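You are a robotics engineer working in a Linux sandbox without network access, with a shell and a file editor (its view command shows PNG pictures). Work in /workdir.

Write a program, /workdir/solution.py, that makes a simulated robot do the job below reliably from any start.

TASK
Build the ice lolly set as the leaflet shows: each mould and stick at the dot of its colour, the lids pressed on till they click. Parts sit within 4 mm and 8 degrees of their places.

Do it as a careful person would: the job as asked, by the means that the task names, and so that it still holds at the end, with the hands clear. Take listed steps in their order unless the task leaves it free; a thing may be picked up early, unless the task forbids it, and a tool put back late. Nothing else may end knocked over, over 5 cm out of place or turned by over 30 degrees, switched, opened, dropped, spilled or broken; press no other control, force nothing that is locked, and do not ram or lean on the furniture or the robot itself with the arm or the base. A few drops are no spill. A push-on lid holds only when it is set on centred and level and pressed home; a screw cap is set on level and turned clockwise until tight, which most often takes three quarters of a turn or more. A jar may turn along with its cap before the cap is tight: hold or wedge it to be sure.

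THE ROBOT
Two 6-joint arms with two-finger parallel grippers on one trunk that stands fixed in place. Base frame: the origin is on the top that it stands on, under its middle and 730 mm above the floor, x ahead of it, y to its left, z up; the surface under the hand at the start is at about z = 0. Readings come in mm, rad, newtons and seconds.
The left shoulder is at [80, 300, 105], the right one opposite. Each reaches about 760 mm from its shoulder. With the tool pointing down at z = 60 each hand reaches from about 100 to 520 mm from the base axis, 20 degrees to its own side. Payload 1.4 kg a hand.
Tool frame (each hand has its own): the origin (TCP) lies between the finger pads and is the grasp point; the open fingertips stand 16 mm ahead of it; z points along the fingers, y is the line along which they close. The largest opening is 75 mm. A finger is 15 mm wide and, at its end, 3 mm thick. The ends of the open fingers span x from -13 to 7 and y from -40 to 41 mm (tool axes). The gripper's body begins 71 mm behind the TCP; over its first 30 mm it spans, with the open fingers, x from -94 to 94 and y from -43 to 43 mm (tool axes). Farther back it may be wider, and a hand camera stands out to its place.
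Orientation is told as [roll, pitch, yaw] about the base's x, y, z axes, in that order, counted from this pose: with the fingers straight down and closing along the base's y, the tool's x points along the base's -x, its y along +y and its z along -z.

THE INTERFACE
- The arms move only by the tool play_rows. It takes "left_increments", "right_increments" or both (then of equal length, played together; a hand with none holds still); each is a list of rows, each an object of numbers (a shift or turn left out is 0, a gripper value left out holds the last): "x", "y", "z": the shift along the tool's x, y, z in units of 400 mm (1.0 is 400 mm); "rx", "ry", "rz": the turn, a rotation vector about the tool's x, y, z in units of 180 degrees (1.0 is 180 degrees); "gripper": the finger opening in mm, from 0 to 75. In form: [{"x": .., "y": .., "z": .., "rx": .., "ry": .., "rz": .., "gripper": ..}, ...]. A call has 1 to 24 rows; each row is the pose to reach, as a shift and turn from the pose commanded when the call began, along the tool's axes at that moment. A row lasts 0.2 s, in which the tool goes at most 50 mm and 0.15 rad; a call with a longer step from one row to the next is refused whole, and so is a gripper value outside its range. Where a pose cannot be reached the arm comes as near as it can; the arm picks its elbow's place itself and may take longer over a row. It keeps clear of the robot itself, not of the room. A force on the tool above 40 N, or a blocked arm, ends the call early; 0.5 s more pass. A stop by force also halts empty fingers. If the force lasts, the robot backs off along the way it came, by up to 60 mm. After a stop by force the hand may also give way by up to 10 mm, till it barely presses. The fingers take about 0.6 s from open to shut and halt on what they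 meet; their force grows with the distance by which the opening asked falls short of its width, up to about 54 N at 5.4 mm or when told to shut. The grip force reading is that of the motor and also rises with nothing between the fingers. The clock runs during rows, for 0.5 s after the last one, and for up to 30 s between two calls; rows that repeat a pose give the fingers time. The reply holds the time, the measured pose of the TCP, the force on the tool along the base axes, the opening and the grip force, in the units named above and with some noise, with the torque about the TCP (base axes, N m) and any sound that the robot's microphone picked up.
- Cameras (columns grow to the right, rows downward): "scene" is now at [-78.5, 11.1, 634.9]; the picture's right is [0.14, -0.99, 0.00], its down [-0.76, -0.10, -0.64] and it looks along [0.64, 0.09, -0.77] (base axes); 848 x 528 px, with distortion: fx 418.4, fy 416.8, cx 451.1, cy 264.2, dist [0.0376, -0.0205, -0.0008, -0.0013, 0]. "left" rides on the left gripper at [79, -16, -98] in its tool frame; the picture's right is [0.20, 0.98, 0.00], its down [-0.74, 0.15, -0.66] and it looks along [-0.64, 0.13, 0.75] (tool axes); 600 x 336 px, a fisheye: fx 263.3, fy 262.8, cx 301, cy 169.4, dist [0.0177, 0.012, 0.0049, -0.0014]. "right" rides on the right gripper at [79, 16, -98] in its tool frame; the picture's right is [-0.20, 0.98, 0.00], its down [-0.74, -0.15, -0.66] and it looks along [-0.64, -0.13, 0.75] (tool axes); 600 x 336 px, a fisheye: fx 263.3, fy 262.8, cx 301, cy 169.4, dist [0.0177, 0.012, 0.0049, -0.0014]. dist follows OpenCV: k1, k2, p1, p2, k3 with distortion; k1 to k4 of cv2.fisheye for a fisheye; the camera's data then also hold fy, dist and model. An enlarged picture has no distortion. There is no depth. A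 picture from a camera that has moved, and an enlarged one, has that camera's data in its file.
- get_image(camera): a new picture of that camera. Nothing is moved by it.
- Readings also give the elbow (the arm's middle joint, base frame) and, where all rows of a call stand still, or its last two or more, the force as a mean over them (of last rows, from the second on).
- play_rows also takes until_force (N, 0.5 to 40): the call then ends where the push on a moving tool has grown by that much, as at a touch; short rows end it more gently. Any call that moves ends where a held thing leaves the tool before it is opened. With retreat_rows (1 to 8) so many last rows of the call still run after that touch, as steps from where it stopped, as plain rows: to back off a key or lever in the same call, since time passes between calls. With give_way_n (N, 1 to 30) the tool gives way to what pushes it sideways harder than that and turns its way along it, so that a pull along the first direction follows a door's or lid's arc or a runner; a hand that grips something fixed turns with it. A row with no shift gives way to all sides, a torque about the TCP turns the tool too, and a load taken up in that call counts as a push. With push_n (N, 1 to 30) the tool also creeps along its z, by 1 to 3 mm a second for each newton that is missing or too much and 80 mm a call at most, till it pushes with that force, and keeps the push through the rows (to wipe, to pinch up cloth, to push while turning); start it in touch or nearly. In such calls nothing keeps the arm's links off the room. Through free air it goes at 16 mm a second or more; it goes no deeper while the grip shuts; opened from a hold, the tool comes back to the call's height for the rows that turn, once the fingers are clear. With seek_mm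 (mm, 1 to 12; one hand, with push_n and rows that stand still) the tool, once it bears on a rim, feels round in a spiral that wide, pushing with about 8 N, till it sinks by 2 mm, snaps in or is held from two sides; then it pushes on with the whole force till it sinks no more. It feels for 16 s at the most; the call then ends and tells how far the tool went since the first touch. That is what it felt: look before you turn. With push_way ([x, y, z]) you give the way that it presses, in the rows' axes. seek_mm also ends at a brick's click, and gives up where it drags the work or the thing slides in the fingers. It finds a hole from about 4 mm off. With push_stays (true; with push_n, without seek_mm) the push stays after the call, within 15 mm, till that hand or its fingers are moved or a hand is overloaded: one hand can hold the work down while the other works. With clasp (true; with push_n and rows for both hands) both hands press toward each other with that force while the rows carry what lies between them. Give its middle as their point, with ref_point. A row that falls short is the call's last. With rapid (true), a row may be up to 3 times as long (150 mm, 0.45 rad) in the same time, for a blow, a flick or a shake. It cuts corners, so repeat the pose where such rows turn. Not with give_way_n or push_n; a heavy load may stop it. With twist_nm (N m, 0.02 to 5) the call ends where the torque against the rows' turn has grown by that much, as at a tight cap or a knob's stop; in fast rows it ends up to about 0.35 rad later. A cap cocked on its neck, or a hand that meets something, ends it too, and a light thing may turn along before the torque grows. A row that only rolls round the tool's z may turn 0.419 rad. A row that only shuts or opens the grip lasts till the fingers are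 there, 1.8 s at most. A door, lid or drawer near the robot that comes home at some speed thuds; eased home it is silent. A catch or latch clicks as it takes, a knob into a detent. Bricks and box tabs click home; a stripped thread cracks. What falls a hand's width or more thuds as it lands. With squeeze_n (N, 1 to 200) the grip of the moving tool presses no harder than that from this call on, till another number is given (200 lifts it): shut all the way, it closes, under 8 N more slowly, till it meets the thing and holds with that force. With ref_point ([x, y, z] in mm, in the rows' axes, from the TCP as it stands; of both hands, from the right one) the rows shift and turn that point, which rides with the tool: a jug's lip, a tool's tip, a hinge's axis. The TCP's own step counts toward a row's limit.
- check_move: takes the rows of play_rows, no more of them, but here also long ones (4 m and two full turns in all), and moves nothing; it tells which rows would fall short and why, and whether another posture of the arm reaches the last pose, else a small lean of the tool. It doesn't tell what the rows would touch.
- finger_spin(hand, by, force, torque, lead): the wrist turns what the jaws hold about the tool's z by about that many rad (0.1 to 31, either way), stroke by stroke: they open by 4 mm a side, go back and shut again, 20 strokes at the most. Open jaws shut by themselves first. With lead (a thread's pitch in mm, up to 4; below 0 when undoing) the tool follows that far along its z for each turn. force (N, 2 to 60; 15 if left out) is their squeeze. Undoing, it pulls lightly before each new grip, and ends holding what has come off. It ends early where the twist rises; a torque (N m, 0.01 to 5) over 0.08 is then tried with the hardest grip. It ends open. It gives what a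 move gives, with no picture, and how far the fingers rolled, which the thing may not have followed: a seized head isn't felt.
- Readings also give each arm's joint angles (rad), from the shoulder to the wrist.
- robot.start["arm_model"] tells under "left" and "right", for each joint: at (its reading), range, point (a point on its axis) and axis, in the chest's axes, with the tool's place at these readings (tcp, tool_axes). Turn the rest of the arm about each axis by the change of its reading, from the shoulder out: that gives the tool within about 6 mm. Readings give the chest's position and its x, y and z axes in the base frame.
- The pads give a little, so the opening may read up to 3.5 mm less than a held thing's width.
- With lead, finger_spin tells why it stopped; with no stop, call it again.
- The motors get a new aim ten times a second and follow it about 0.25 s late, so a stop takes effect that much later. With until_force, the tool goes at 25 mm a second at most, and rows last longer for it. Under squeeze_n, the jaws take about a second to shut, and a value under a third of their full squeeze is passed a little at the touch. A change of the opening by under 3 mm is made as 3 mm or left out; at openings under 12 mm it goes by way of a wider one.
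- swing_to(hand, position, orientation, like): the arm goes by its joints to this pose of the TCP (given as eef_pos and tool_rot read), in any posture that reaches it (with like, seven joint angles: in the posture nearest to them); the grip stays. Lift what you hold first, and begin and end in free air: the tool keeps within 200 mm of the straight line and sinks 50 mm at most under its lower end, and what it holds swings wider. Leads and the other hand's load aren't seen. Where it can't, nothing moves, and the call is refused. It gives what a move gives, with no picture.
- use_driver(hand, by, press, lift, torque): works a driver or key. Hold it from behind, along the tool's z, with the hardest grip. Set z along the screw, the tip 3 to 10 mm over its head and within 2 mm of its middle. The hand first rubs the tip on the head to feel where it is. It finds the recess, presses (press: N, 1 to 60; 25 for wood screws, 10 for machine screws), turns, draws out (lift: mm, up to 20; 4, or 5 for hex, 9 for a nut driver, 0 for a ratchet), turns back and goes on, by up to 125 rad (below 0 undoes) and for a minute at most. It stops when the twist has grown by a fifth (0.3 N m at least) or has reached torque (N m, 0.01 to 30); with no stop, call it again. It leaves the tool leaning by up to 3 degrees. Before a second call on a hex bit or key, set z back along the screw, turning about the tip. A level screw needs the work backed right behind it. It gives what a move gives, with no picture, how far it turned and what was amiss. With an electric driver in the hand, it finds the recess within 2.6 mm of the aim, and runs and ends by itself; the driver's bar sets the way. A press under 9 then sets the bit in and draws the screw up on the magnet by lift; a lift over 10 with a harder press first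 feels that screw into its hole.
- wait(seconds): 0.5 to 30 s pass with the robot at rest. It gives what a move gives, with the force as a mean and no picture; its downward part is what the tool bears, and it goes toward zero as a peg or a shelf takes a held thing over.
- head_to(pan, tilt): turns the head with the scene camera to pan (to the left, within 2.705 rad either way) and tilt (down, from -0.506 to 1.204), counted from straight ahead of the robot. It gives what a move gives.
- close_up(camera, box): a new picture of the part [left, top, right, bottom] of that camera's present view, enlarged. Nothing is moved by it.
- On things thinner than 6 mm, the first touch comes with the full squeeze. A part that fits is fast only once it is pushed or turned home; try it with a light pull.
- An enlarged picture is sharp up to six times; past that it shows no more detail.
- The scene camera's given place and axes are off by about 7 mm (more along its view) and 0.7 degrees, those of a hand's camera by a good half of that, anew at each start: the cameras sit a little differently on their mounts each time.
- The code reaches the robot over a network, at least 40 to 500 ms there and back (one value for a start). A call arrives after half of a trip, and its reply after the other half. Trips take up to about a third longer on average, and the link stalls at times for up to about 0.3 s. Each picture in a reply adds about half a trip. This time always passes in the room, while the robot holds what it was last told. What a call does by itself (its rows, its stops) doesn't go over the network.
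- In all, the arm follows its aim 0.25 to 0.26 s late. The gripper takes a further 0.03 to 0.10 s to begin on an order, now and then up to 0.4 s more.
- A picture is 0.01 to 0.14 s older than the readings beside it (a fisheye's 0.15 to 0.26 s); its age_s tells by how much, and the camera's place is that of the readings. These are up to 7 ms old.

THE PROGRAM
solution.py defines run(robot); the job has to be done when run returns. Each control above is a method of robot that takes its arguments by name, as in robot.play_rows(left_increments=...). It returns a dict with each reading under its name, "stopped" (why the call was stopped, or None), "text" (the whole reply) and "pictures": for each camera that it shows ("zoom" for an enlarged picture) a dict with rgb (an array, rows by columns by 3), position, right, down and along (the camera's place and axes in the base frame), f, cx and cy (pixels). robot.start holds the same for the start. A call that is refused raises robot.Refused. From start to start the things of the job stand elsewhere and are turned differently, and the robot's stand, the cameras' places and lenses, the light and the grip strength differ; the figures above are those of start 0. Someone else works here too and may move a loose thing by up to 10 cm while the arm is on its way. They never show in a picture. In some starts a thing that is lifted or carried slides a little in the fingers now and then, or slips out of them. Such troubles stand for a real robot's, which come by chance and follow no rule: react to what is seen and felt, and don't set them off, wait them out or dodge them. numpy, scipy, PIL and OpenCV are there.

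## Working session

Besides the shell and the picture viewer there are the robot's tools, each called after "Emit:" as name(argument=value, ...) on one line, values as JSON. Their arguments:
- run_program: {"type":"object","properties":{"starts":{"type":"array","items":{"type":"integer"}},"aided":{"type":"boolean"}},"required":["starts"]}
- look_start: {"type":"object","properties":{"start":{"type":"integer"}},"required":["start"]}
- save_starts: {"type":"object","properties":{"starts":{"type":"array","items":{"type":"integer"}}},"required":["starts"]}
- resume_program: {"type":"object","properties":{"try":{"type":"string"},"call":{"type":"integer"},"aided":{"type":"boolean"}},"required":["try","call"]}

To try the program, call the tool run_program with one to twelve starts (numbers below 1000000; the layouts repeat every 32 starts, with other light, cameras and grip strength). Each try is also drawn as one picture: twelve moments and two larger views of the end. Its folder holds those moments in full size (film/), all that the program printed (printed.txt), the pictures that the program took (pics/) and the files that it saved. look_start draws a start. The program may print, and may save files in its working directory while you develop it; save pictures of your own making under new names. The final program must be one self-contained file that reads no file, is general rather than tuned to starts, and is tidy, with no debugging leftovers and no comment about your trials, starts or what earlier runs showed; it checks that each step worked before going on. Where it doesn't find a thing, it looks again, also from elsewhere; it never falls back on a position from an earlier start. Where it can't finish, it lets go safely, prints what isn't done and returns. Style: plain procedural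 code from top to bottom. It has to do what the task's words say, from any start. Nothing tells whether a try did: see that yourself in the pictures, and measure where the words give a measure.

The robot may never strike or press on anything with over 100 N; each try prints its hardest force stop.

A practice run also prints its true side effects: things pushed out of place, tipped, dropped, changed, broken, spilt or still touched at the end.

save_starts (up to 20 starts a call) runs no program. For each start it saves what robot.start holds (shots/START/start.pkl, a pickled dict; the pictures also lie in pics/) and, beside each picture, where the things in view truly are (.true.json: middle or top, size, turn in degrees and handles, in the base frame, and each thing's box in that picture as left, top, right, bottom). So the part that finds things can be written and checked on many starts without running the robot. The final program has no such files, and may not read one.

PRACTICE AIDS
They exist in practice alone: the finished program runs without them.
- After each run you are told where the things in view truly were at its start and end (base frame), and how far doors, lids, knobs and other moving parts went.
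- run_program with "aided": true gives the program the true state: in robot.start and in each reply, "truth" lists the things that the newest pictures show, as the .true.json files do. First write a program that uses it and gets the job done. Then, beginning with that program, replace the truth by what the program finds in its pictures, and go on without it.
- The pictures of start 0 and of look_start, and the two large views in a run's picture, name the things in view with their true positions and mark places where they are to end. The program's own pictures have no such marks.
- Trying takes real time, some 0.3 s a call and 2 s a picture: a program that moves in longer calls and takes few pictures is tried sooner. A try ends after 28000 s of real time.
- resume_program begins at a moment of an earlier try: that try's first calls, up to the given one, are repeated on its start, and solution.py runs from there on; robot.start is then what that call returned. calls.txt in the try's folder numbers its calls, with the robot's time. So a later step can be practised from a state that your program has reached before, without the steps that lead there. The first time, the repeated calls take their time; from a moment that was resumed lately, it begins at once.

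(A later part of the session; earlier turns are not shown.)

```bash
cd /workdir; cat src/p8*.py
```

```text
# ---------------------------------------------------------------- handling parts

def stand_of(job):
    return [job.base] + [item for item in job.parts if item.seat is not None]


def slip_of(arm, share=1.0):
    """How the held part may have moved: mostly along the pads, and turning between them. A thin one lies flat on them."""
    tilt = (0.15 if arm.width < 11 else 1.5 * share) * DEG
    return freedom([arm.held], arm.T, (3 * share, 0.8 * share, 3 * share, tilt, 5 * share * DEG, tilt))


def look(job, arm, points, targets, freedoms, rough=()):
    """Fits the targets to close views from the hand and from the head, and puts the hand's pose right."""
    views = [close_view(job, camera, points) for camera in (arm.hand, "scene")]
    riders = [views[0]] + ([] if arm.held is None else [arm.held])
    doubt = spread(1 + norm(arm.T[:2, 3] - job.base.T[:2, 3]) / 120, 1.2, 0.3, 0.3)
    cameras = [freedom(riders, arm.T, doubt), freedom(views[1:], arm.T, spread(0.5, 0.5, 0.02, 0.02))]
    fit(views, targets, freedoms + cameras, everything(job), rough=rough)
    T = views[0].T @ inv(arm.mount)
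    arm.fix, arm.T = T @ inv(arm.T) @ arm.fix, T
    if arm.held is not None:
        arm.grasp = inv(T) @ arm.held.T
    return views


def plain_to_see(item):
    return item.match > 0.55 and item.support > 0.45 * item.seen and item.seen > 0.8 * item.shape.radius


def around(item, margin):
    return corners_of(item) + margin * unit(corners_of(item) - middle_of(item))


def try_poses(job, views, item, poses, play):
    """While the item does not fit the views well, fits it from each of these poses, and keeps the best."""
    best = item.support, item.match, item.seen, item.T
    for (reaches, rough), T in product([((), ()), ((3, 2, 2, 1.2), ()), ((3, 2, 2, 1.2), (9, 6, 4))], poses):
        if best[1] < 0.78:
            item.T = T
            fit(views, [item], [play()], everything(job), reaches + (0.7, 0.4, 0.3), rough)
            best = max(best, (item.support, item.match, item.seen, item.T), key=lambda trial: trial[0])
    item.support, item.match, item.seen, item.T = best


def see_held(job, arm, *others):
    """Finds how the part lies in the fingers, also where it has slid or lies in one of the other ways."""
    item, expected = arm.held, arm.grasp
    views = look(job, arm, around(item, 12), [item], [slip_of(arm)])
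    slips = [(0, 0, turn) for turn in (0, 18, -18, 45, -45)] + [(8, 0, 0), (-8, 0, 0), (0, 8, 0), (0, -8, 0)]
    grasps = [*others] + [pose((x, 0, z), Y * turn * DEG) @ expected for x, z, turn in slips]
    try_poses(job, views, item, arm.T @ grasps, lambda: slip_of(arm, 3))
    arm.grasp = inv(arm.T) @ item.T if plain_to_see(item) else expected
    item.T = arm.T @ arm.grasp
    return views


def take_hold(job, arm, item, grip):
    """Shuts the fingers on the item, which comes into line with them, and checks that they hold it."""
    set_fingers(job, arm, 0, 45)
    if not max(grip.width - 5, 1) < arm.opening < grip.opening - SPARE + 3:
        set_fingers(job, arm, grip.opening)
        raise Stuck(f"the fingers missed the {item.colour} {item.kind}")
    off = offset(arm.T, item.T @ grip.coming @ inv(arm.T)) * (1, 0, 1, 0, 1, 0)
    arm.held, arm.width, arm.grasp, item.sunk = item, grip.width, pose(off[:3], off[3:]) @ inv(grip.tool), -1


def present_grip(arm):
    return np.rec.array([(inv(arm.grasp), arm.width, inv(arm.grasp), arm.width + SPARE, 0)], GRIP)


def let_go(job, arm):
    set_fingers(job, arm, arm.width + 9)
    arm.held = None


def come_to(job, arm, item, tool, opening):
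    """Takes the hand to just over a pose in the item's axes, after a close look at the item."""
    expected = item.T
    travel(job, arm, link_angles(arm, above(arm, item.T @ tool, STANDOFF)), opening)
    settle(job, arm, above(arm, item.T @ tool, STANDOFF - 8), 3, 2)
    loose = 0.1 if in_holder(item) else 1
    views = look(job, arm, around(item, 12), [item], [play_of(item, 4, 0.5, 2 * loose, 4 * loose)], (5,))
    try_poses(job, views, item, [expected], lambda: play_of(item, 12, 3, 10 * loose, 12 * loose))
    check_side(views, item, everything(job))
    if not plain_to_see(item):
        forget(job, item)
        if job.failures % 2:
            survey(job, arm.hand)
        raise Stuck(f"the {item.colour} {item.kind} is not where it was")
    if not alike_poses(item.kind, item.T, expected, 9, 12 * DEG):
        raise Stuck(f"the {item.colour} {item.kind} has moved")
    settle(job, arm, above(arm, item.T @ tool, 24), 1.5, 3)


def leave(job, arm, item, T):
    """Takes the hand off the item, and sees whether it lies at T."""
    reach(job, arm, above(arm, arm.T, STANDOFF))
    item.T, item.shifts = T, item.shifts + 1
    put_at_rest(job, item)
    look(job, arm, around(item, 25), [item], [play_of(item, 4, 0.5, 2, 4)])
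    if not plain_to_see(item):
        forget(job, item)


def drag(job, arm, item, touch, shift):
    come_to(job, arm, item, touch, 0)
    T = item.T @ touch
    settle(job, arm, raised(T, 5), 1.2, 3)
    reach(job, arm, raised(T, -2), 3)
    press(job, arm, 3)
    reach(job, arm, arm.T, force=3)
    reach(job, arm, shift @ T, 4, force=3)
    leave(job, arm, item, shift @ item.T)


def foot_shows(view, item):
    uv = pixels(view, carry(item.T, np.outer(range(6, 20), Z)))
    return (likeness(colours_at(view, uv[None]), item.colour, pale=True) * in_picture(view, uv)).mean() > 0.5


def pick(job, arm, item, grip):
    come_to(job, arm, item, grip.coming, grip.opening)
    lying, lift, may_jam = item.T, lift_for(job, item) + 4, in_holder(item)
    if norm(settle(job, arm, lying @ grip.coming, 1.1, 4)) > 5:
        raise Stuck(f"something is in the way of the {item.colour} {item.kind}")
    take_hold(job, arm, item, grip)
    T = pose(np.clip((lying - arm.T @ arm.grasp)[:3, 3], -2, 2)) @ arm.T
    reach(job, arm, above(arm, T, max(lift, STANDOFF), lift), 7)
    check_hold(arm)
    views = see_held(job, arm, inv(grip.coming) @ grip.tool @ arm.grasp)
    if may_jam and item.match < 0.85 and not any(foot_shows(view, item) for view in views):
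        settle(job, arm, T, 1.5, 2)
        let_go(job, arm)
        leave(job, arm, item, lying)
        raise Stuck(f"the {item.colour} stick jams in its holder and lifts the tray")


def hand_over(job, plan):
    """The other hand takes the part, which is held up for it."""
    item, giver, taker, grip = plan.item, plan.arm, other_arm(job, plan.arm), plan.second
    travel(job, giver, link_angles(giver, plan.meeting @ inv(giver.grasp)))
    see_held(job, giver)
    travel(job, taker, link_angles(taker, item.T @ grip.tool @ slide(Z, -STANDOFF)), grip.opening)
    look(job, taker, around(item, 12), [item], [play_of(item, 2, 2, 2, 2)], (4,))
    giver.grasp = inv(giver.T) @ item.T
    check_hold(giver)
    if not plain_to_see(item):
        raise Stuck(f"the {taker.hand} camera does not make out the {item.colour} {item.kind}")
    settle(job, taker, item.T @ grip.tool @ slide(Z, -22), 1.5, 3)
    if norm(settle(job, taker, item.T @ grip.tool, 0.8, 3)) > 4:
        raise Stuck("the hands are in each other's way")
    take_hold(job, taker, item, grip)
    let_go(job, giver)
    reach(job, giver, giver.T @ slide(Z, -STANDOFF))
    check_hold(taker)
    park(job, giver)
    see_held(job, taker)


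def find_stand(job):
    """Finds the base anew, with all that stands on it; says whether it has moved."""
    stand, before = stand_of(job), job.base.T
    for item in stand[1:]:     # what leant under a push comes upright again
        drawn = nearest_pose(item, drawn_pose(job, item.kind, item.seat))
        if not alike_poses(item.kind, item.T, drawn, 2.2, 1.3 * DEG):
            item.T = drawn
    T = base_by_dots(job, wide_view(job, "scene"))
    if T is not None and gap_between(T, before)[0] > 4:
        for item in stand:
            item.T = T @ inv(before) @ item.T
    view = close_view(job, "scene", around(job.base, 25))
    dots = dots_on(job.base, job.dots)
    marks = dots + [job.base] + seated(job, "deck")
    fit([view], marks, [freedom(stand + dots, job.base.T, spread(8, 0.01, 0.002, 3))], everything(job),
        (4, 3, 2, 1.2, 0.7, 0.4, 0.3))
    if sum(plain_to_see(mark) * (1 if mark.kind == "dot" else 3) for mark in marks) < 3:
        raise Stuck("the stand is not to be seen")
    return norm(corners_of(job.base) - carry(before, job.base.shape.corners), axis=1).max() > 2


def aim(job, arm, x, afresh):
    """Looks at the held part together with its seat and all that stands near. Gives the tool's pose for the part to be home.

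    From close by the part hides its seat, which is then taken to be much where it was seen before.
    """
    item, hosts = arm.held, hosts_of(job, arm.held.kind, x)
    marks = [mark for kind in KINDS for mark in seated(job, kind) if abs(mark.seat - x) < 45 or "deck" in (kind, item.kind)]
    for mark in marks if afresh else ():
        if mark.kind != "deck":
            mark.T = nearest_pose(mark, seat_pose(job, mark.kind, mark.seat))
    sway = np.array([1.3, 0.7, 0.2, 0.7 * DEG, 1 * DEG, 0.8 * DEG]) * (1 if afresh else 0.35)
    freedoms = [slip_of(arm, 0.5 if afresh else 0.15), freedom(stand_of(job), job.base.T, spread(1, 0.02, 0.01, 0.3))]
    freedoms += [freedom([mark], mark.T @ pose(mark.shape.middle), sway) for mark in marks]
    mouth = carry(drawn_pose(job, item.kind, x), square(KINDS[item.kind].depth - 12, 70, 70))
    expected = arm.grasp
    views = look(job, arm, np.vstack([around(item, 6), mouth]), [item, job.base] + marks, freedoms)
    try_poses(job, views, item, [arm.T @ expected], lambda: slip_of(arm, 0.5))
    arm.grasp = inv(arm.T) @ item.T
    if afresh and any(host.match < 0.35 and host.seen > host.shape.radius for host in hosts):
        raise Stuck(f"the seat of the {item.colour} {item.kind} is not as it was")
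    unmoved = item.match > 0.45 and alike_poses(item.kind, arm.grasp, expected, 1.5, 2 * DEG)
    if not unmoved and not plain_to_see(item):
        see_held(job, arm)
        if not plain_to_see(item):
            raise Stuck(f"the {item.colour} {item.kind} does not show in the fingers")
    return nearest_pose(item, seat_pose(job, item.kind, x)) @ inv(arm.grasp)


def press(job, arm, force):
    """Pushes straight down with about this force, and eases off again."""
    bent = np.clip(arm.q + yielding(arm, arm.angles, force), JOINT_LOW, JOINT_HIGH)
    play(job, arm, list(between(arm, [arm.command, bent], 7)[1:]))
    play(job, arm, list(between(arm, [arm.command, arm.q], 15)[1:]))


def height_over(arm, home):
    """How far the held part still has to go down."""
    return (arm.T @ arm.grasp - home @ arm.grasp)[2, 3]


def press_on(job, arm, home):
    """Presses the lid harder and harder till it clicks. On the mould's rim it is only rubbed round, to find the mouth."""
    clicks, rim = job.clicks, 4 if job.failures else 3.2
    reach(job, arm, raised(home, -1), 3)
    if height_over(arm, home) > rim:
        rounds = [pose(point) @ home for diameter in (5, 9) for point in circle(1, diameter, count=12)]
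        drive(job, arm, link_angles(arm, np.array(rounds)))
        reach(job, arm, raised(home, -1), 3)
    for force in (8, 22, 31):
        if job.clicks == clicks and (force < 10 or height_over(arm, home) < rim):
            press(job, arm, force)
    return job.clicks > clicks


def slide_in(job, arm, home, depth):
    """Lowers the part in stages, with a light push wherever it sticks; says whether it can be let go.

    What binds deep in its seat is left to slide home, as pulling it out would lift what it sits in.
    """
    for height in [depth - 4] * (arm.held.kind == "stick") + [*range(depth - 14, 3, -13), 0]:
        settle(job, arm, raised(home, height - 1.5), 1.2, 2)
        if arm.held.kind == "stick" and height + 3 < height_over(arm, home) < depth - 11:
            reach(job, arm, raised(home, height_over(arm, home)))
            return True
        for force in (4, 8, 13):
            if height_over(arm, home) > (height + 3 if height else 1) and (force < 10 or height_over(arm, home) < depth - 3):
                press(job, arm, force)
        if height_over(arm, home) > height + 3:
            return height_over(arm, home) < 0.4 * depth
    return True


def insert(job, arm, sight, goal, depth):
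    """Lines the part up by sight over its goal and lowers it in, this deep. Where it sticks, it is lifted for a new try."""
    for _ in range(3):
        home = sight(job, arm, goal, afresh=True)
        settle(job, arm, raised(home, depth + 14), 2, 2)
        for _ in range(3):
            settle(job, arm, raised(home, depth + 5), 1.2, 3)
            before, home = home, sight(job, arm, goal, afresh=False)
            if norm((home @ arm.grasp - before @ arm.grasp)[:3, 3] * (1, 1, 0.5)) < 1.8:
                break
        settle(job, arm, raised(home, depth + 2), 0.6 if depth < 30 else 0.9, 7)
        if press_on(job, arm, home) if arm.held.kind == "lid" else slide_in(job, arm, home, depth):
            return let_go(job, arm)
        reach(job, arm, raised(home, depth + 20), 7)
    raise Stuck(f"the {arm.held.colour} {arm.held.kind} does not go in")


def in_place(job, item, x):
    T = drawn_pose(job, item.kind, x)
    level = abs(middle_of(item)[2] - carry(T, item.shape.middle)[2]) < 2
    return plain_to_see(item) and level and alike_poses(item.kind, item.T, T, 4.5, (12 if item.kind == "filler" else 6) * DEG)


def place(job, arm, x):
    item = arm.held
    for _ in range(3):
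        costs, goals = seat_costs(job, arm, item, x, present_grip(arm), -2)
        if not np.isfinite(costs[0]):
            raise Stuck(f"the {item.colour} {item.kind} lies badly in the fingers")
        travel(job, arm, link_angles(arm, raised(goals[0] @ inv(arm.grasp), KINDS[item.kind].depth + 20)))
        if not find_stand(job):
            break
    insert(job, arm, aim, x, KINDS[item.kind].depth)
    item.seat = x
    reach(job, arm, above(arm, arm.T, STANDOFF))
    item.T = nearest_pose(item, seat_pose(job, item.kind, x))
    marks = [item] + (hosts_of(job, item.kind, x) or [job.base])
    views = look(job, arm, around(item, 25), marks, [play_of(item, 2, 2, 3, 3)])
    if item.kind != "lid" and not in_place(job, item, x):
        item.seat = None
        try_poses(job, views, item, [raised(item.T, height) for height in (0, 8)], lambda: play_of(item, 8, 8, 10, 10))
        if not plain_to_see(item):
            forget(job, item)
        raise Stuck(f"the {item.colour} {item.kind} is not in its place")


def free_spot(job, arm, x):
    """A pose in which the held part can be let go on the table, and from which it is easy to bring to its seat."""
    item, kind, count = arm.held, KINDS[arm.held.kind], 2500
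    things, held_at = obstacles(job, item), item.T
    for ways, drop in ((kind.steady, 0), (kind.steady, 6), ([0], 0), (kind.steady, 15), (range(len(kind.rests)), 30)):
        rests = np.array([resting(item.kind, None, kind.rests[k] @ same, 0, np.zeros(3)).T for k in ways for same in kind.same])
        poses = spin(Z, job.random.uniform(-np.pi, np.pi, count)) @ rests[job.random.integers(len(rests), size=count)]
        poses[:, :2, 3] += job.random.uniform((130, -450), (520, 450), (count, 2))
        free = clearance(balls_of(thing(item.kind, T=poses)), [other for other in things if other.kind != "table"], 70)
        poses, free = raised(poses[free > 15], drop), free[free > 15]
        costs = awkwardness(arm, poses @ inv(arm.grasp), np.full(len(poses), arm.width + 9), 8, things) - free / 30
        trials = []
        for k in best_few(costs + (poses[:, 2, 2] < 0.9), 12):
            item.T = raised(poses[k], -drop)
            trials.append((costs[k] + min(plan_for(job, item, x, False).cost, 7), k))
        item.T = held_at
        if trials:
            return poses[min(trials)[1]]
    raise Stuck(f"there is no room to put the {item.colour} {item.kind} down")


def aim_at_holder(job, arm, place, afresh):
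    """Looks at the held stick and the tray. Gives the tool's pose for the stick to stand at this place in the tray's axes."""
    item, tray = arm.held, stick_trays(job)[0]
    marks = [tray] + list(filter(in_holder, job.parts))
    look(job, arm, np.vstack([around(item, 6), carry(tray.T @ place, square(0, 120, 60))]), [item] + marks,
         [slip_of(arm, 1 if afresh else 0.5), freedom(marks, tray.T @ place, spread(2, 0.01, 0.002, 1))])
    if item.match < 0.55 or tray.match < 0.5:
        raise Stuck(f"the {item.colour} stick does not show over its holder")
    return tray.T @ place @ inv(arm.grasp)


def put_in_holder(job, arm, T):
    """Stands the held stick in the holder at T."""
    item, tray = arm.held, stick_trays(job)[0]
    place = inv(tray.T) @ T
    travel(job, arm, link_angles(arm, raised(T @ inv(arm.grasp), HOLDER + 20)))
    insert(job, arm, aim_at_holder, place, HOLDER)
    leave(job, arm, item, tray.T @ place)


def put_down(job, arm):
    """Sets the held part on a free spot of the table, or a stick in a holder if it can."""
    item, x = arm.held, seat_for(job, arm.held)
    plan = plan_by_holder(job, item, x, arm, present_grip(arm))
    if plan.cost < np.inf and job.failures < 7:
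        return put_in_holder(job, arm, plan.holder)
    T = free_spot(job, arm, x)
    travel(job, arm, link_angles(arm, above(arm, T @ inv(arm.grasp), STANDOFF)))
    settle(job, arm, raised(T @ inv(arm.grasp), 6), 1.5, 3)
    settle(job, arm, raised(T @ inv(arm.grasp), -2), 1, 3)
    let_go(job, arm)
    leave(job, arm, item, T)


# ---------------------------------------------------------------- the job

AHEAD, ASIDE = (0, 0.9), [(0.7, 0.95), (-0.7, 0.95), (0, 1.2)]      # the head's pan and tilt


def empty_seats(job):
    """The seats that are still empty in the first unfinished step, each as kind, colour and place along the base."""
    row = list(zip(job.dots, SEATS))[::-1]
    steps = {"frame": [("blue", x) for x in SOCKETS], "deck": [("blue", 0)], "mould": row,
             "lid": [("white", x) for _, x in row], "stick": row, "filler": [("pink", FILLER_SEAT)]}
    for kind, seats in steps.items():
        empty = [(kind, colour, x) for colour, x in seats if not seated(job, kind, x)]
        if empty:
            return empty
    return []


def seat_for(job, item):
    return next(x for _, colour, x in empty_seats(job) if colour == item.colour)


def back_off(job, arm):
    """Where the hand is close to something, takes it up or back, whichever leaves it more room."""
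    things = obstacles(job, arm.held) + parts_now(other_arm(job, arm))
    poses = [arm.T, above(arm, arm.T, 35), arm.T @ pose(-Z * 35)]
    gaps = clearance(arm_balls(arm, link_angles(arm, np.array(poses)), arm.opening, arm.held is not None), things)
    if gaps[0] < 8:
        reach(job, arm, poses[1] if gaps[1] > min(gaps[2], 4) else poses[2])


def clear_hands(job):
    """After a step that failed: backs the hands off and parks the empty ones. Gives the arm that holds a part, if any."""
    take_in(job, job.robot.wait(seconds=1))
    for arm in sorted(job.arms.values(), key=lambda arm: arm.held is not None):
        if lost_hold(arm):
            forget(job, arm.held)
            arm.held = None
        back_off(job, arm)
        if arm.held is None:
            park(job, arm)
    return next((arm for arm in job.arms.values() if arm.held is not None), None)


def go_on_with(job, arm):
    """Tries again to seat the held part, first as it is and then with the other hand. Failing that, puts it down."""
    item, x = arm.held, seat_for(job, arm.held)
    see_held(job, arm)
    if job.failures < 3 and np.isfinite(seat_costs(job, arm, item, x, present_grip(arm), -2)[0][0]):
        return place(job, arm, x)
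    plan = cheapest(plan_passing(job, item, x, arm, present_grip(arm)))
    if job.failures > 4 or plan.cost == np.inf:
        return put_down(job, arm)
    hand_over(job, plan)
    place(job, other_arm(job, arm), x)


def all_found(job):
    return not any(missing(job, colour) for colour in WANTED)


def look_round(job, ways):
    """Looks for the parts that are not known with the head, ahead first and then these other ways."""
    survey(job, "scene")
    if ways and not all_found(job):
        for pan, tilt in ways:
            if not all_found(job):
                turn_head(job, pan, tilt)
                survey(job, "scene")
        turn_head(job, *AHEAD)
        wide_view(job, "scene")


def look_from_above(job, colour, kind):
    """Looks for a part with the hands' cameras, over the stand and over each patch of the table."""
    for spot in [middle_of(job.base)[:2]] + [(x, side * y) for y in (170, 420) for x in (240, 460) for side in (1, -1)]:
        arm = job.arms["left" if spot[1] > 0 else "right"]
        for angles in viewpoints(job, arm, square(20, 200, 200, spot), 2):
            if kind in missing(job, colour):
                travel(job, arm, angles)
                take_in(job, job.robot.wait(seconds=0.5))
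                survey(job, arm.hand)
        park(job, arm)


def find_in_seats(job):
    """A part that is missing may have dropped into its seat. A lid there has yet to be pressed on."""
    for kind, colour, x in empty_seats(job):
        if kind in missing(job, colour):
            item = thing(kind, colour, seat_pose(job, kind, x))
            view = close_view(job, "scene", around(item, 25))
            fit([view], [item], [play_of(item, 2, 2, 3, 3)], everything(job))
            if plain_to_see(item):
                job.parts.append(item)


def take_stock(job):
    """Makes sure that the loose parts lie where they are thought to, and looks for those that don't."""
    forget_the_gone(job)
    if not all_found(job):
        park_both(job)
        find_stand(job)
        find_in_seats(job)
        look_round(job, ASIDE if job.failures else [])
    find_stick_tray(job)
    for kind, colour, x in empty_seats(job):
        if job.failures > 1 and kind in missing(job, colour):
            look_from_above(job, colour, kind)
        for item in loose_parts(job):
            if (item.kind, item.colour) == (kind, colour) and kind != "lid" and in_place(job, item, x):
                item.seat = x


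def turn_head(job, pan, tilt):
    take_in(job, job.robot.head_to(pan=pan, tilt=tilt))


def prepare(job):
    """Finds the base, the room and the parts, and calibrates both arms."""
    turn_head(job, *AHEAD)
    for arm in job.arms.values():
        play(job, arm, [PARKED])
    for pan, tilt in [AHEAD] + ASIDE:
        turn_head(job, pan, tilt)
        if find_base(job):
            break
    else:
        raise Stuck("the base is not to be seen")
    turn_head(job, *AHEAD)
    view = wide_view(job, "scene")
    find_room(job, view)
    look_round(job, ASIDE)
    find_trays(job, view)
    for arm in job.arms.values():
        for _ in range(3):
            seen, moved = calibrate(job, arm), find_stand(job)
            if seen and not moved:
                break
        else:
            raise Stuck(f"the {arm.hand} camera does not make out the base")


def fill_a_seat(job):
    plan = choose(job, empty_seats(job))
    arm = plan.arm
    park(job, other_arm(job, arm))
    if hasattr(plan, "shift"):
        return drag(job, arm, plan.item, plan.touch, plan.shift)
    pick(job, arm, plan.item, plan.grip)
    if plan.meeting is not None:
        hand_over(job, plan)
        arm = other_arm(job, arm)
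    if plan.x is None:
        put_down(job, arm)
    else:
        place(job, arm, plan.x)


def build(job):
    for _ in range(70):
        try:
            holder = clear_hands(job) if job.failures else None
            if holder is not None:
                go_on_with(job, holder)
            else:
                take_stock(job)
                if not empty_seats(job):
                    return
                fill_a_seat(job)
            job.failures = 0
        except (Stuck, job.robot.Refused) as why:
            job.failures += 1
            if job.failures > 7:
                raise
            print("Trying again:", why)


def finish(job):
    """Takes the hands clear, and tells what is not done."""
    if job.base is not None:
        for _ in range(3):
            try:
                holder = clear_hands(job)
                if holder is not None:
                    put_down(job, holder)
                    park(job, holder)
                break
            except (Stuck, job.robot.Refused) as why:
                print("The hands are not yet clear:", why)
    left = [f"{item.colour} {item.kind}" for item in loose_parts(job)]
    left += [f"{colour} {kind} (not found)" for colour in WANTED for kind in missing(job, colour)]
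    print("Not in place: " + ", ".join(left) if left else "The set is built.")


def run(robot):
    job = Record(robot=robot, arms={hand: new_arm(robot.start, hand) for hand in SIDE}, white={}, lenses={},
                 scene_mount=np.eye(4), room=[thing("table", T=UPRIGHT), thing("trunk", T=UPRIGHT)], fixtures=[],
                 parts=[], base=None, dots=None, clicks=0, failures=0, random=np.random.default_rng(0))
    try:
        prepare(job)
        build(job)
    except (Stuck, robot.Refused) as why:
        print("Giving up:", why)
    finish(job)
```

```bash
cd /workdir; sed -n 20,130p runs/065_start202/log.txt | cut -c1-260; ls runs/065_start202
```

```text
[22 43s 119r] survey ('scene',) missing []
[22 43s 119r]     yellow stick [404.3 296.6  49. ] yaw -182.0 tilt 0.0 m 0.98/133
[26 47s 123r]     fingers 15 -> 14.6 0.1
[27 47s 124r]     route left 42 gaps 26 26 39 [-0.7  0.3  1.6  1.1  0.1  0.5]
[30 53s 128r]   cal left 1 m 0.64 pred [-8.7 -1.4  3.8 -0.6  3.5 -1.9] after [ 0.   0.   0.1 -0.1  0.1 -0. ]
[30 53s 128r]     route left 59 gaps 51 51 62 [-1.2 -0.4  2.3  0.9  0.5 -1.4]
[33 59s 132r]   cal left 2 m 0.68 pred [-5.4 10.6 -5.5 -0.1  0.9 -0.2] after [ 0.1  0.4 -0.4  0.   0.2 -0.2]
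[33 59s 132r]     route left 36 gaps 68 27 39 [-0.5 -0.4  2.4  1.  -0.5 -1.1]
[36 64s 136r]     route left 55 gaps 37 37 68 [-1.   0.9  0.6  1.4  0.5  1.2]
[39 70s 139r]   cal left 3 m 0.84 pred [ 3.5 -6.3 -4.9  0.1  0.  -0.3] after [ 0.2 -0.2 -0.3 -0.   0.4 -0.1]
[39 70s 139r]     route left 40 gaps 65 58 58 [-0.2  0.2  1.6  1.2 -0.6 -0.6]
[42 76s 144r]   cal left 4 m 0.79 pred [-2.3  5.   1.   1.4 -0.5  0.3] after [ 0.3  0.8 -0.1  0.3 -0.   0. ]
[42 76s 144r]     route left 28 gaps 60 57 63 [-0.7 -0.4  2.4  0.5  0.   0.7]
[45 80s 148r]   cal left 5 m 0.79 pred [-1.1 -1.8 -3.1 -0.1  0.2  0. ] after [-0.  -0.5 -1.1  0.   0.1  0. ]
[45 80s 148r]     route left 26 gaps 60 60 80 [-0.5  0.8  0.8  1.4 -0.5  1.1]
[48 85s 151r]   cal left 6 m 0.98 pred [-0.1 -1.1 -0.2  0.3 -0.1 -0.1] after [-0.1 -0.4 -0.1  0.3 -0.1 -0.1]
[48 85s 151r]     route left 29 gaps 80 79 79 [-1.3  0.3  1.4  1.2  0.6  1.8]
[51 89s 154r]   cal left 7 m 0.74 pred [-0.2 -1.1 -0.4  0.   0.1 -0.3] after [-0.2 -0.6 -0.1  0.1  0.1 -0.3]
[51 89s 154r]     route left 75 gaps 80 80 80 [-0.7  0.   1.7  1.3 -0.1 -1.5]
[55 98s 159r]   cal left 8 m 0.84 pred [ 1.8  1.1  0.4  0.8  0.1 -0. ] after [ 0.6  0.5  0.1  0.6  0.1 -0. ]
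[55 98s 159r]     route left 58 gaps 80 28 28 [ 0.  -0.6  1.2  1.4  0.   0. ]
[56 104s 161r] calibrated left zero [ 0.3 -0.  -0.3  2.9  0.9 -2.3] mount [ 1.   1.1 -7.8  0.   0.   0. ] stand [ 8.4 11.   0.   0.4  0.2 -0.2]
[58 104s 164r]   stand [0.1 0.1 0.  0.  0.  0. ] 0.66
[59 106s 165r]     fingers 15 -> 15.4 0.1
[60 106s 166r]     route right 48 gaps 27 27 50 [ 0.8  0.2  1.6  0.9 -0.1 -0.5]
[63 112s 170r]   cal right 1 m 0.87 pred [25.3  6.8 -4.  -3.2 -3.1  0.7] after [-0.   0.1  0.1 -0.2 -0.1  0. ]
[63 112s 170r]     route right 32 gaps 62 49 49 [ 0.6  1.   0.7  1.3  0.5 -1.2]
[66 117s 173r]   cal right 2 m 0.96 pred [-5.1 -6.4  7.9  0.3 -0.6  0.6] after [ 0.4 -0.4  0.9  0.4 -0.1  0.1]
[66 117s 173r]     route right 75 gaps 63 60 60 [0.4 0.1 1.7 1.3 0.2 1.9]
[70 125s 178r]     route right 47 gaps 59 47 54 [ 0.2 -0.2  2.1  0.8  0.6  0.3]
[73 131s 182r]   cal right 3 m 0.70 pred [ 0.3 -2.4 -8.4 -2.3 -0.4  0.4] after [-0.   0.2 -0.6 -0.6  0.1 -0. ]
[73 131s 182r]     route right 25 gaps 53 53 74 [ 1.  -0.3  2.3  0.6  0.   0.4]
[76 135s 185r]   cal right 4 m 0.86 pred [ 1.4 -1.8 -3.1 -1.  -0.3  0. ] after [-0.1 -0.2 -0.8 -0.5 -0.3 -0. ]
[76 135s 185r]     route right 48 gaps 80 80 80 [ 1.1  0.7  0.8  1.2 -0.3 -1.5]
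[79 141s 189r]   cal right 5 m 0.69 pred [-4.4 -2.1  2.  -0.   0.4  0.4] after [-1.5 -0.3  1.9 -0.   0.1  0.3]
[79 141s 189r]     route right 39 gaps 80 80 80 [0.3 0.4 1.2 1.4 0.5 0.5]
[82 147s 192r]   cal right 6 m 0.83 pred [ 0.1 -0.3  0.7  0.1 -0.1  0. ] after [ 0.1 -0.1  0.5  0.1 -0.1  0. ]
[82 147s 192r]     route right 48 gaps 80 80 80 [ 1.   0.1  1.8  1.2 -0.4  1.4]
[85 153s 197r]   cal right 7 m 0.82 pred [-0.6 -0.7  0.1 -0.7 -1.2 -0.2] after [ 0.1 -0.3  0.1 -0.4 -1.  -0.1]
[85 153s 197r]     route right 72 gaps 80 67 77 [ 1.  -0.3  1.9  1.3 -0.4 -1.3]
[89 161s 203r]   cal right 8 m 0.85 pred [-1.2  0.  -3.3 -0.7 -0.2  0.5] after [-0.5  0.7 -2.1 -0.4 -0.1  0.5]
[89 161s 203r]     route right 32 gaps 77 28 28 [ 0.  -0.6  1.2  1.4  0.   0. ]
[90 165s 204r] calibrated right zero [-1.  -0.5  0.7  3.5  0.3  0.9] mount [-1.2  6.1  2.9  0.4 -0.2 -0.1] stand [-0.5 16.2 -0.1 -0.  -0.1  0.9]
[92 165s 207r]   stand [-0. -0.  0.  0.  0.  0.] 0.66
[94 165s 210r] PLAN blue frame [ 414.8 -317.5   43. ] yaw 0.7 tilt 0.0 m 0.98/149 x -132 right cost 1.3 skew 0 tilt 35 ['56 [-3.3  0.  43.2] [ 0.6  0.  -0.8]'] 
[94 165s 210r]     route right 36 gaps 26 23 23 [-0.1 -0.1  2.1  0.5  0.   0.1]
[96 171s 212r]     settle (3, 2) x 1 z 89.2 left [ 1.7 -0.6 -0.5] 0.2deg F [-0.1  0.2  2.7]
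[98 171s 214r]   look come_to hand [ 1.4 -3.4  0.7 -0.1  0.  -0.1] | [-0.1  0.1  0.1 -0.4  0.3 -0.3] | frame 0.99/247
[100 174s 215r]     settle (1.5, 3) x 2 z 76.3 left [ 0.3  0.9 -0.7] 0.1deg F [-0.2  0.2  0.4]
[101 175s 216r]     settle (1.1, 4) x 1 z 52.3 left [ 0.3  0.6 -0.8] 0.2deg F [-1.9 -0.7  2.3]
[102 177s 217r]     fingers 0 45 -> 55.0 39.5
[105 179s 221r]   look see_held hand [-0.5 -0.5  0.2 -0.1  0.  -0.1] | [-0.5  0.1 -0.2 -0.2  0.2 -0. ] | frame 0.97/310
[105 179s 221r]     route right 50 gaps 33 20 20 [0.9 0.7 1.1 0.9 0.4 0.7]
[108 184s 227r]   stand [ 0.1 -0.   0.   0.   0.   0. ] 0.62
[110 184s 229r]   look aim hand [ 0.4 -0.7 -0.6 -0.3 -0.1  0.1] | [ 0.1 -0.  -0.2 -0.  -0.2 -0. ] [ 0.1 -0.8  0.  -0.   0.  -0.1] | frame 0.92/267 base 0.76/798
[111 187s 230r]     settle (2, 2) x 1 z 82.2 left [-0.  -1.3  1.5] 0.1deg F [ 2.6  3.8 -0.3]
[113 188s 231r]     settle (1.2, 3) x 2 z 73.2 left [-0.5 -0.6  0.1] 0.2deg F [-2.5 -1.9 -1.6]
[115 188s 233r]   look aim hand [-1.2  1.  -0.3 -0.1 -0.   0.1] | [ 0.1  0.  -0.4 -0.1 -0.  -0.1] [ 0.2 -0.   0.  -0.   0.  -0. ] | frame 0.76/266 base 0.65/737
[119 193s 236r]     settle (0.6, 7) x 4 z 69.8 left [0.1 0.  0.1] 0.1deg F [-2.7 -2.9 -0.6]
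[121 195s 237r]     settle (1.2, 2) x 2 z 52.3 left [ 0.9 -0.8 -2.7] 0.4deg F [1.6 1.1 1.5]
[123 198s 239r]     press 4 moved [-0.  -0.1 -1.4] high -69.2 clicks 0
[124 199s 240r]     fingers 65.0 -> 65.0 0.1
[127 200s 243r]   look place hand [ 0.5 -0.3  0.7 -0.  -0.1 -0. ] | [-0.2  0.6 -0.7 -0.6  0.2  0.3] | frame 0.98/206 base 0.66/737
[127 200s 243r] PLACED blue frame [364.5 125.   45.3] yaw -263.0 tilt 0.6 m 0.98/206 off [-0.7 -0.1 -0.7]
[129 200s 247r] PLAN blue frame [ 480.5 -317.3   43. ] yaw -179.7 tilt 0.0 m 0.98/152 x 132 right cost 1.2 skew 0 tilt 16 ['56 [ 3.6  0.  47.2] [-0.3  0.  -1. ]'] 
[129 200s 247r]     route right 58 gaps 22 22 23 [-0.1  0.4  1.4  1.   0.   0. ]
[131 209s 249r]     settle (3, 2) x 1 z 93.2 left [0.7 0.9 0.8] 0.3deg F [-3.7  0.1 -1.4]
[133 209s 252r]   look come_to hand [ 1.7 -4.2  1.7 -0.1  0.  -0. ] | [ 0.1 -0.1 -0.1 -0.4  0.1  0.2] | frame 0.98/305
[134 210s 252r]     settle (1.5, 3) x 1 z 80.1 left [ 1.   0.7 -0.4] 0.3deg F [ 1.5 -0.2  0.8]
[138 214s 254r]     settle (1.1, 4) x 4 z 56.1 left [ 0.5  0.7 -0. ] 0.1deg F [-2.4 -1.  -0.3]
[139 216s 255r]     fingers 0 45 -> 55.2 41.3
[142 218s 258r]   look see_held hand [-0.8  0.2 -0.3 -0.3  0.3 -0. ] | [ 0.5  0.2 -1.2 -0.  -0.7 -0. ] | frame 0.91/349
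[142 218s 259r]     route right 53 gaps 33 19 19 [0.5 0.3 1.6 1.1 0.3 1.2]
[145 223s 264r]   stand [-0.1  0.8  0.   0.  -0.   0.1] 0.63
[147 223s 266r]   look aim hand [ 0.1 -0.2  0.5 -0.1 -0.1  0. ] | [ 0.1 -0.2  0.1 -0.3 -0.5 -0.4] [ 0.3 -0.9  0.  -0.  -0.  -0. ] | frame 0.75/238 base 0.67/1339
[149 227s 268r]     settle (2, 2) x 2 z 85.9 left [-0.4 -0.5 -0.8] 0.1deg F [ 0.1 -0.8  0. ]
[152 229s 269r]     settle (1.2, 3) x 3 z 76.9 left [ 1.1 -0.2 -0.8] 0.1deg F [0.9 0.3 0. ]
[154 229s 272r]   look aim hand [-0.5  0.4 -0.4 -0.1  0.   0.1] | [-0.2 -0.1  0.4 -0.1  0.1 -0.1] [ 0.2 -0.   0.  -0.  -0.   0. ] | frame 0.78/241 base 0.64/1206
[157 233s 273r]     settle (0.6, 7) x 3 z 74.2 left [-0.  -0.3 -0.5] 0.1deg F [-1.9 -0.9 -1.3]
[158 234s 274r]     settle (1.2, 2) x 1 z 56.7 left [-0.1 -0.3 -1.7] 0.1deg F [-0.2  0.8  5.8]
[159 235s 275r]     fingers 65.0 -> 65.1 0.1
[162 237s 278r]   look place hand [-0.4 -0.3 -0.7 -0.1  0.1 -0. ] | [ 0.   0.1 -0.3  0.2  0.6  0.6] | frame 0.87/190 base 0.69/1369
[162 237s 278r] PLACED blue frame [ 395.4 -138.1   45.7] yaw -82.7 tilt 0.6 m 0.87/190 off [-0.1  0.  -0.3]
[164 237s 281r] PLAN blue deck [ 382.2 -219.6   24. ] yaw 0.2 tilt 0.0 m 0.80/1360 x 0 right cost 1.6 skew 0 tilt 28 ['17 [ 0.  -6.6 11. ] [ 0.   0.5 -0.9]'] 
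[164 237s 281r]     route right 17 gaps 19 19 33 [0.1 0.1 1.9 1.1 0.5 1.4]
[166 242s 283r]     settle (3, 2) x 1 z 69.0 left [-0.2  0.5 -0.5] 0.1deg F [-2.4  0.5  0.7]
[168 242s 285r]   look come_to hand [-0.3 -0.8  1.  -0.5 -0.6 -0.2] | [-0.6  0.2  0.7 -0.6 -0.5  0.1] | deck 0.92/2404
[169 244s 285r]     settle (1.5, 3) x 1 z 56.8 left [-1.   0.7 -0.8] 0.3deg F [ 0.2 -0.4  0.9]
[172 247s 287r]     settle (1.1, 4) x 3 z 32.8 left [-0.1  0.6  0.3] 0.1deg F [ 2.8 -0.3  0.4]
[173 249s 288r]     fingers 0 45 -> 16.1 40.0
[176 251s 291r]   look see_held hand [-1.3  0.1  2.  -0.4  0.1 -0.3] | [-1.4  0.  -0.3 -0.1 -0.2 -0.1] | deck 0.96/1894
[176 251s 292r]     route right 59 gaps 41 18 18 [ 0.8  0.3  1.5  0.9 -0.3 -0.7]
[179 256s 297r]   stand [-0.6  0.8  0.   0.  -0.  -0. ] 0.49
[181 256s 300r]   look aim hand [-0.9  1.1  0.1 -0.5 -0.1 -0.1] | [ 0.5  0.1 -0.6  0.2  0.1  0.1] [ 0.3 -1.4  0.   0.  -0.  -0. ] | deck 0.98/1975 base 0.64/2062 frame 0.98/199 frame 0.88/166
[183 260s 303r]     settle (2, 2) x 2 z 103.5 left [1.3 2.2 1.8] 0.6deg F [-2.5 -3.6 -2.4]
[184 261s 304r]     settle (1.2, 3) x 1 z 94.5 left [-0.4  0.3 -0.1] 0.2deg F [-1.6 -3.3  0.1]
[186 261s 307r]   look aim hand [-0.5  0.5  0.1  0.1  0.1  0.1] | [-0. -0.  0. -0. -0. -0.] [-0.  -0.5  0.   0.  -0.   0. ] | deck 0.96/1962 base 0.65/2062 frame 0.97/198 frame 0.88/172
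[187 263s 307r]     settle (0.6, 7) x 1 z 91.5 left [0.3 0.4 0.5] 0.3deg F [ 0.3 -0.5  1.5]
[189 265s 309r]     settle (1.2, 2) x 2 z 74.0 left [0.7 1.8 0.6] 0.3deg F [-1.4 -1.2 -0.3]
[191 267s 310r]     settle (1.2, 2) x 2 z 70.0 left [ 0.7  1.7 -3. ] 0.4deg F [0.2 0.7 2.9]
[193 269s 312r]     press 4 moved [-0.3  0.1  0.2] high -17.2 clicks 0
[195 272s 314r]     press 8 moved [-0.5  0.4 -0.5] high -17.8 clicks 0
[197 276s 317r]     press 13 moved [-0.   0.1  0.1] high -17.7 clicks 0
[198 278s 318r]     fingers 25.6 -> 26.0 0.0
[201 279s 321r]   look place hand [-0.  -0.9  0.9 -0.2  0.1 -0.1] | [-1.  -0.4  2.8 -0.7  0.2 -0.1] | deck 0.98/2206 frame 0.62/160 frame 0.57/120
[201 279s 321r] FAILED blue deck [378.5  -7.   67.8] yaw -83.5 tilt 0.7 m 0.98/2206 off [ 0.  -0.4  2.8]
[201 279s 321r] PRINT Trying again: the blue deck is not in its place
[202 282s 321r]     route right 49 gaps 30 28 28 [ 0.  -0.6  1.2  1.4  0.   0. ]
[205 286s 327r] PLAN blue deck [378.5  -7.   67.8] yaw -83.5 tilt 0.7 m 0.98/2206 x 0 right cost 1.0 skew 0 tilt 20 ['17 [ 0.  -2.9  5. ] [ 0.   0.4 -0.9]'] 
[205 286s 327r]     route right 50 gaps 25 25 28 [ 0.8  0.4  1.3  1.1 -0.2 -0.7]
[207 293s 329r]     settle (3, 2) x 1 z 106.8 left [ 0.5 -1.4 -2. ] 0.4deg F [0.1 0.4 1.8]
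calls.txt
dbg
film
film.png
job_1007.pkl
job_1043.pkl
job_1084.pkl
job_1120.pkl
job_127.pkl
job_162.pkl
job_203.pkl
job_248.pkl
job_292.pkl
job_333.pkl
job_381.pkl
job_411.pkl
job_445.pkl
job_479.pkl
job_525.pkl
job_551.pkl
job_584.pkl
job_635.pkl
job_644.pkl
job_692.pkl
job_728.pkl
job_762.pkl
job_800.pkl
job_858.pkl
job_895.pkl
job_92.pkl
job_932.pkl
job_967.pkl
log.txt
looks.pkl
pics
printed.txt
solution.py
```

```bash
cd /workdir; cat src/p2*.py
```

```text
# ---------------------------------------------------------------- shapes

def oblong(z, width, length, radius=0.0, at=(0, 0), steps=3):
    """A level ring of points: a rectangle with rounded corners."""
    points = []
    for k, (sx, sy) in enumerate([(1, 1), (-1, 1), (-1, -1), (1, -1)]):
        for a in (k + np.arange(steps + 1) / max(steps, 1)) * np.pi / 2:
            points.append([at[0] + sx * (width / 2 - radius) + radius * np.cos(a),
                           at[1] + sy * (length / 2 - radius) + radius * np.sin(a), z])
    return np.array(points)


def square(z, width, length, at=(0, 0)):
    return oblong(z, width, length, 0, at, 0)


def circle(z, diameter, at=(0, 0), count=24):
    a = np.arange(count) * 2 * np.pi / count
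    return np.stack([at[0] + diameter / 2 * np.cos(a), at[1] + diameter / 2 * np.sin(a), np.full(count, z)], 1)


def loft(rings, first=-Z, last=Z, caps=(True, True)):
    """A skin over rings, as edges (both ends, normals to the left and right) and triangles.

    first and last are the normals of the faces that adjoin the first and the last ring.
    """
    here = np.array(rings, float)
    onward = np.roll(here, -1, 1)
    count = here.shape[1]
    sides = unit(np.cross(onward[1:] - here[:-1], here[1:] - onward[:-1]))
    normals = np.concatenate([np.tile(first, (1, count, 1)), sides, np.tile(last, (1, count, 1))])
    edges = [np.stack([here, onward, normals[1:], normals[:-1]], 2),
             np.stack([here[:-1], here[1:], np.roll(sides, 1, 1), sides], 2)]
    faces = [np.stack([here[:-1], onward[:-1], onward[1:]], 2), np.stack([here[:-1], onward[1:], here[1:]], 2)]
    for capped, ring in zip(caps, (here[0][::-1], here[-1])):
        if capped:
            faces.append(np.stack([np.tile(ring[0], (count - 2, 1)), ring[1:-1], ring[2:]], 1))
    return np.concatenate([e.reshape(-1, 4, 3) for e in edges]), np.concatenate([f.reshape(-1, 3, 3) for f in faces])


def boss(rings):
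    """A hollow wall that stands on a level face."""
    return loft(rings, first=Z, caps=(False, False))


def block(low, high, width, length, x=0, y=0):
    return loft([square(low, width, length, (x, y)), square(high, width, length, (x, y))])


def filling(box):
    """A block that hides what lies behind it, but has no edges to look for."""
    edges, faces = block(*box)
    return edges[:0], faces


def balls_in(middle, half):
    """Balls (x, y, z, radius) that fill a box."""
    radius = half.min()
    counts = np.ceil(2 * (half - radius) / max(1.6 * radius, 9)).astype(int) + 1
    grid = np.meshgrid(*[np.linspace(radius - h, h - radius, min(n, 24)) for h, n in zip(half, counts)])
    return np.c_[np.stack(grid, -1).reshape(-1, 3) + middle, np.full(grid[0].size, max(radius, 1.3 * radius - 3.6))]


def shape(boxes, solids=None, trims=()):
    """Boxes (low, high, width, length, x, y) to keep clear of, and the skins that pictures show.

    The solids make the silhouette; the trims add detail to them.
    """
    solids = solids or [filling(box) for box in boxes]
    boxes = np.array([(tuple(box) + (0, 0))[:6] for box in boxes], float)
    middles, halves = np.c_[boxes[:, 4:], boxes[:, :2].mean(1)], np.c_[boxes[:, 2:4], boxes[:, 1] - boxes[:, 0]] / 2
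    edges, faces = (np.concatenate(column) for column in zip(*solids, *trims))
    lumps = [np.unique(skin[1].reshape(-1, 3), axis=0) for skin in solids]
    low, high = (middles - halves).min(0), (middles + halves).max(0)
    return Record(edges=edges, faces=faces, lumps=lumps, corners=np.concatenate(lumps), middle=(low + high) / 2,
                  half=(high - low) / 2, radius=norm(high - low) / 2, box_middles=middles, box_halves=halves,
                  balls=np.concatenate([balls_in(*box) for box in zip(middles, halves)]))


SEATS = [-100, -60, -20, 20, 60]     # along the base: the five moulds' rims, with the dots before them
SOCKETS = [-132, 132]
FILLER_SEAT = 102
DOT_ROW, PLATE, SHOULDER = -33, 12, 50
TRAY, RAILS, HOLDER, HOLDER_PITCH = 9, 21, 35, 54


def base_shape():
    arc = np.linspace(0.05, np.pi / 2, 4)
    edge = [(2.8 * (1 - np.cos(a)), 2.8 * np.sin(a)) for a in arc]
    edge += [(PLATE - z, r) for z, r in edge[::-1]]
    rim = [(PLATE, 25.7, 42.1, 3.6), (18, 25.7, 42.1, 3.6), (18, 23.5, 39.8, 2), (16, 19.6, 36, 0.5),
           (PLATE, 19.6, 36, 0.5)]
    socket = [(PLATE, 16.7, 64.7, 4.5), (26, 16.7, 64.7, 4.5), (26, 11.5, 59.5, 1.5), (24.5, 8.55, 56.55, 0.3),
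              (PLATE, 8.55, 56.55, 0.3)]
    return shape([(0, PLATE, 296, 90), (PLATE, 18, 186, 42, -20, 0)] + [(PLATE, 26, 17, 65, x, 0) for x in SOCKETS],
                 [loft([oblong(z, 290.4 + 2 * r, 84.4 + 2 * r, r) for z, r in edge])],
                 [boss([oblong(*ring, (x, 0), 2) for ring in profile])
                  for profile, places in ((rim, SEATS), (socket, SOCKETS)) for x in places])


def deck_shape():
    holes = sorted([(x, 23.4, 41.5) for x in SEATS] + [(x, 9.5, 25.4) for x in SOCKETS] + [(FILLER_SEAT, 17.2, 17.2)])
    ends = [-143] + [x + side * width / 2 for x, width, _ in holes for side in (-1, 1)] + [143]
    boxes = [(0, 6, b - a, 56, (a + b) / 2, 0) for a, b in zip(ends[::2], ends[1::2])]
    boxes += [(0, 6, width, 28 - length / 2, x, side * (14 + length / 4))
              for x, width, length in holes for side in (-1, 1)]
    walls = [loft([square(z, width, length, (x, 0)) for z in (6, 0)], Z, -Z, (False, False))
             for x, width, length in holes]
    return shape(boxes, trims=walls + [loft([square(z, 286, 56) for z in (0, 6)], caps=(False, False))])


def rounded(*rings):
    return loft([oblong(*ring) for ring in rings])


def turned(*rings):
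    return loft([circle(*ring) for ring in rings])


SHAPES = {
    "base": base_shape(),
    "deck": deck_shape(),
    "frame": shape([(0, SHOULDER, 8, 56), (SHOULDER, 68, 8, 24)],
                   [block(0, SHOULDER, 8, 56),
                    loft([square(SHOULDER, 8, 24), square(65, 8, 24), square(68, 4.2, 20.2)], Z, caps=(False, True))]),
    "mould": shape([(0, 20, 19, 36), (20, 75, 22, 40)],
                   [rounded((0, 16, 33, 4), (44, 22, 40, 4.7), (75, 22, 40, 4.7), (75, 17.5, 35.5, 2.8),
                            (44, 17.5, 35.5, 2.8), (2.2, 12, 29, 2.5))]),
    "lid": shape([(0, 6, 17, 35), (6, 15, 28, 48)],
                 [rounded((6, 28, 48, 5), (15, 28, 48, 5), (15, 8, 16, 0.3), (13, 4.6, 12.6, 0.2), (6.5, 4.6, 12.6, 0.2)),
                  rounded((5.5, 4.6, 12.6, 0.2), (0, 4.6, 12.6, 0.2), (0, 15, 33, 2), (2, 17, 35, 2.5), (6, 17, 35, 2.5))]),
    "stick": shape([(0, 60, 4, 12), (60, 98, 10, 24)],
                   [rounded((0, 2, 6, 0.9), (5, 3.9, 12, 1.1), (60, 3.9, 12, 1.1)),
                    rounded((60, 10, 22, 3), (67, 10, 24, 3), (90, 10, 24, 3), (98, 8, 18, 3))]),
    "filler": shape([(0, 34, 16, 16), (34, 46, 28, 28), (46, 64, 38, 24), (46, 64, 24, 38)],
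                    [turned((0, 12.4), (12, 16), (34, 16)),
                     turned((34, 24), (52, 38), (64, 38), (64, 34), (52, 34), (38, 20))]),
    "dot": shape([(0, 0.1, 12, 12)], [loft([circle(0, 12, count=12)])]),
    # The tray of the sticks and moulds, from the middle stick's foot, and that of the deck, from the deck's.
    "stick tray": shape([(-TRAY, 0, 270, 220, 0, -5)]
                        + [(0, HOLDER, 11.5, 19.5, HOLDER_PITCH * k, 0) for k in range(-2, 3)]
                        + [(0, 12, 27, 44, HOLDER_PITCH * k, 74) for k in range(-2, 3)],
                        [rounded(*[(z, *size, (HOLDER_PITCH * k, y), 2) for z in (0, height)]) for k in range(-2, 3)
                         for size, y, height in (((11, 19, 3), 0, 35.5), ((27, 44, 4), 74, 12))]),
    "deck tray": shape([(-21, -12, 270, 180, 0, -50), (-12, 0, 10, 66, -76, 0), (-12, 0, 10, 66, 76, 0),
                        (-12, -2, 14.5, 64, 30, -96), (-12, -2, 14.5, 64, 95, -96), (-12, 15, 27, 27, -66, -97)]),
    "leaflet": shape([(0, 303, 80, 424, 40, 0)], [block(0, 300, 2, 420, 1, 0)]),
    "wall": shape([(0, 1500, 200, 3000, 100, 0)]),
    "table": shape([(-100, 0, 3000, 3000)]),
    "trunk": shape([(0, 30, 110, 110), (0, 800, 70, 70, -20, 0), (0, 150, 100, 100, 60, 300), (0, 150, 100, 100, 60, -300)]),
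}


def thing(kind, colour=None, T=None):
    return Record(kind=kind, colour=colour, shape=SHAPES[kind], T=T, sunk=-1, seat=None, shifts=0, match=0, seen=0, support=0)


def middle_of(item):
    return carry(item.T, item.shape.middle)


def corners_of(item):
    return carry(item.T, item.shape.corners)


# For each kind of part, in the leaflet's order: the ways it can rest and which of them are steady, the
# turns that leave it looking the same, the level of its foot in the stand, how deep it goes into its
# seat and into a holder, the kind that it is set into, and where it can be held (place, line of the
# fingers, width), the best first.
UPRIGHT, HALF_TURN, UPSIDE_DOWN = np.eye(4), spin(Z, np.pi), spin(Y, np.pi)
ON_FACE, ON_EDGE = spin(Y, np.pi / 2), spin(X, np.pi / 2)
KINDS = {
    "frame": Record(rests=[UPRIGHT, ON_FACE, ON_EDGE], steady=[0, 1], same=[UPRIGHT, HALF_TURN],
                    level=PLATE, depth=14, sunk=10, host=None,
                    holds=[((0, 0, 58), Y, 24), ((0, 0, 57), X, 8), ((0, 0, 42), Y, 56), ((0, 0, 42), X, 8),
                           ((0, 0, 14), Y, 56), ((0, 0, 14), X, 8)]),
    "deck": Record(rests=[UPRIGHT, ON_EDGE], steady=[0], same=[UPRIGHT, pose((0, 0, 6), X * np.pi)],
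                   level=PLATE + SHOULDER, depth=18, sunk=-1, host="frame",
                   holds=[((0, 0, 3), X, 16.6), ((0, 0, 3), Y, 56), ((-50, 0, 3), Y, 56), ((50, 0, 3), Y, 56)]),
    "mould": Record(rests=[UPRIGHT, spin(Y, 87 * DEG), spin(X, 86 * DEG), UPSIDE_DOWN], steady=[0, 1, 2, 3],
                    same=[UPRIGHT, HALF_TURN], level=PLATE, depth=56, sunk=12, host="deck",
                    holds=[((0, 0, z), line, min(width, foot + z / 7)) for z in (68, 57, 46, 35, 24, 13)
                           for line, width, foot in ((Y, 40, 33), (X, 22, 16))]),
    "lid": Record(rests=[UPRIGHT, UPSIDE_DOWN, ON_FACE], steady=[0, 1], same=[UPRIGHT, HALF_TURN],
                  level=81, depth=6, sunk=-1, host="mould",
                  holds=[((0, 0, 10.5), Y, 48), ((0, 0, 10.5), X, 28), ((0, 0, 7.5), Z, 15)]),
    "stick": Record(rests=[UPRIGHT, spin(Y, 87.5 * DEG), spin(X, 85 * DEG)], steady=[1], same=[UPRIGHT, HALF_TURN],
                    level=36, depth=60, sunk=38, host="lid",
                    holds=[((0, 0, 81), Y, 24), ((0, 0, 81), X, 10), ((0, 0, 42), Y, 12), ((0, 0, 42), X, 4)]),
    "filler": Record(rests=[UPRIGHT, spin(Y, 77 * DEG), UPSIDE_DOWN], steady=[1, 2],
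                     same=list(spin(Z, np.arange(18) * 20 * DEG)), level=34, depth=34, sunk=-1, host="deck",
                     holds=[((0, 0, z), spin(Z, a)[:3, 0], width) for z, width in ((58, 38), (23, 16))
                            for a in np.arange(6) * 30 * DEG]),
}
```

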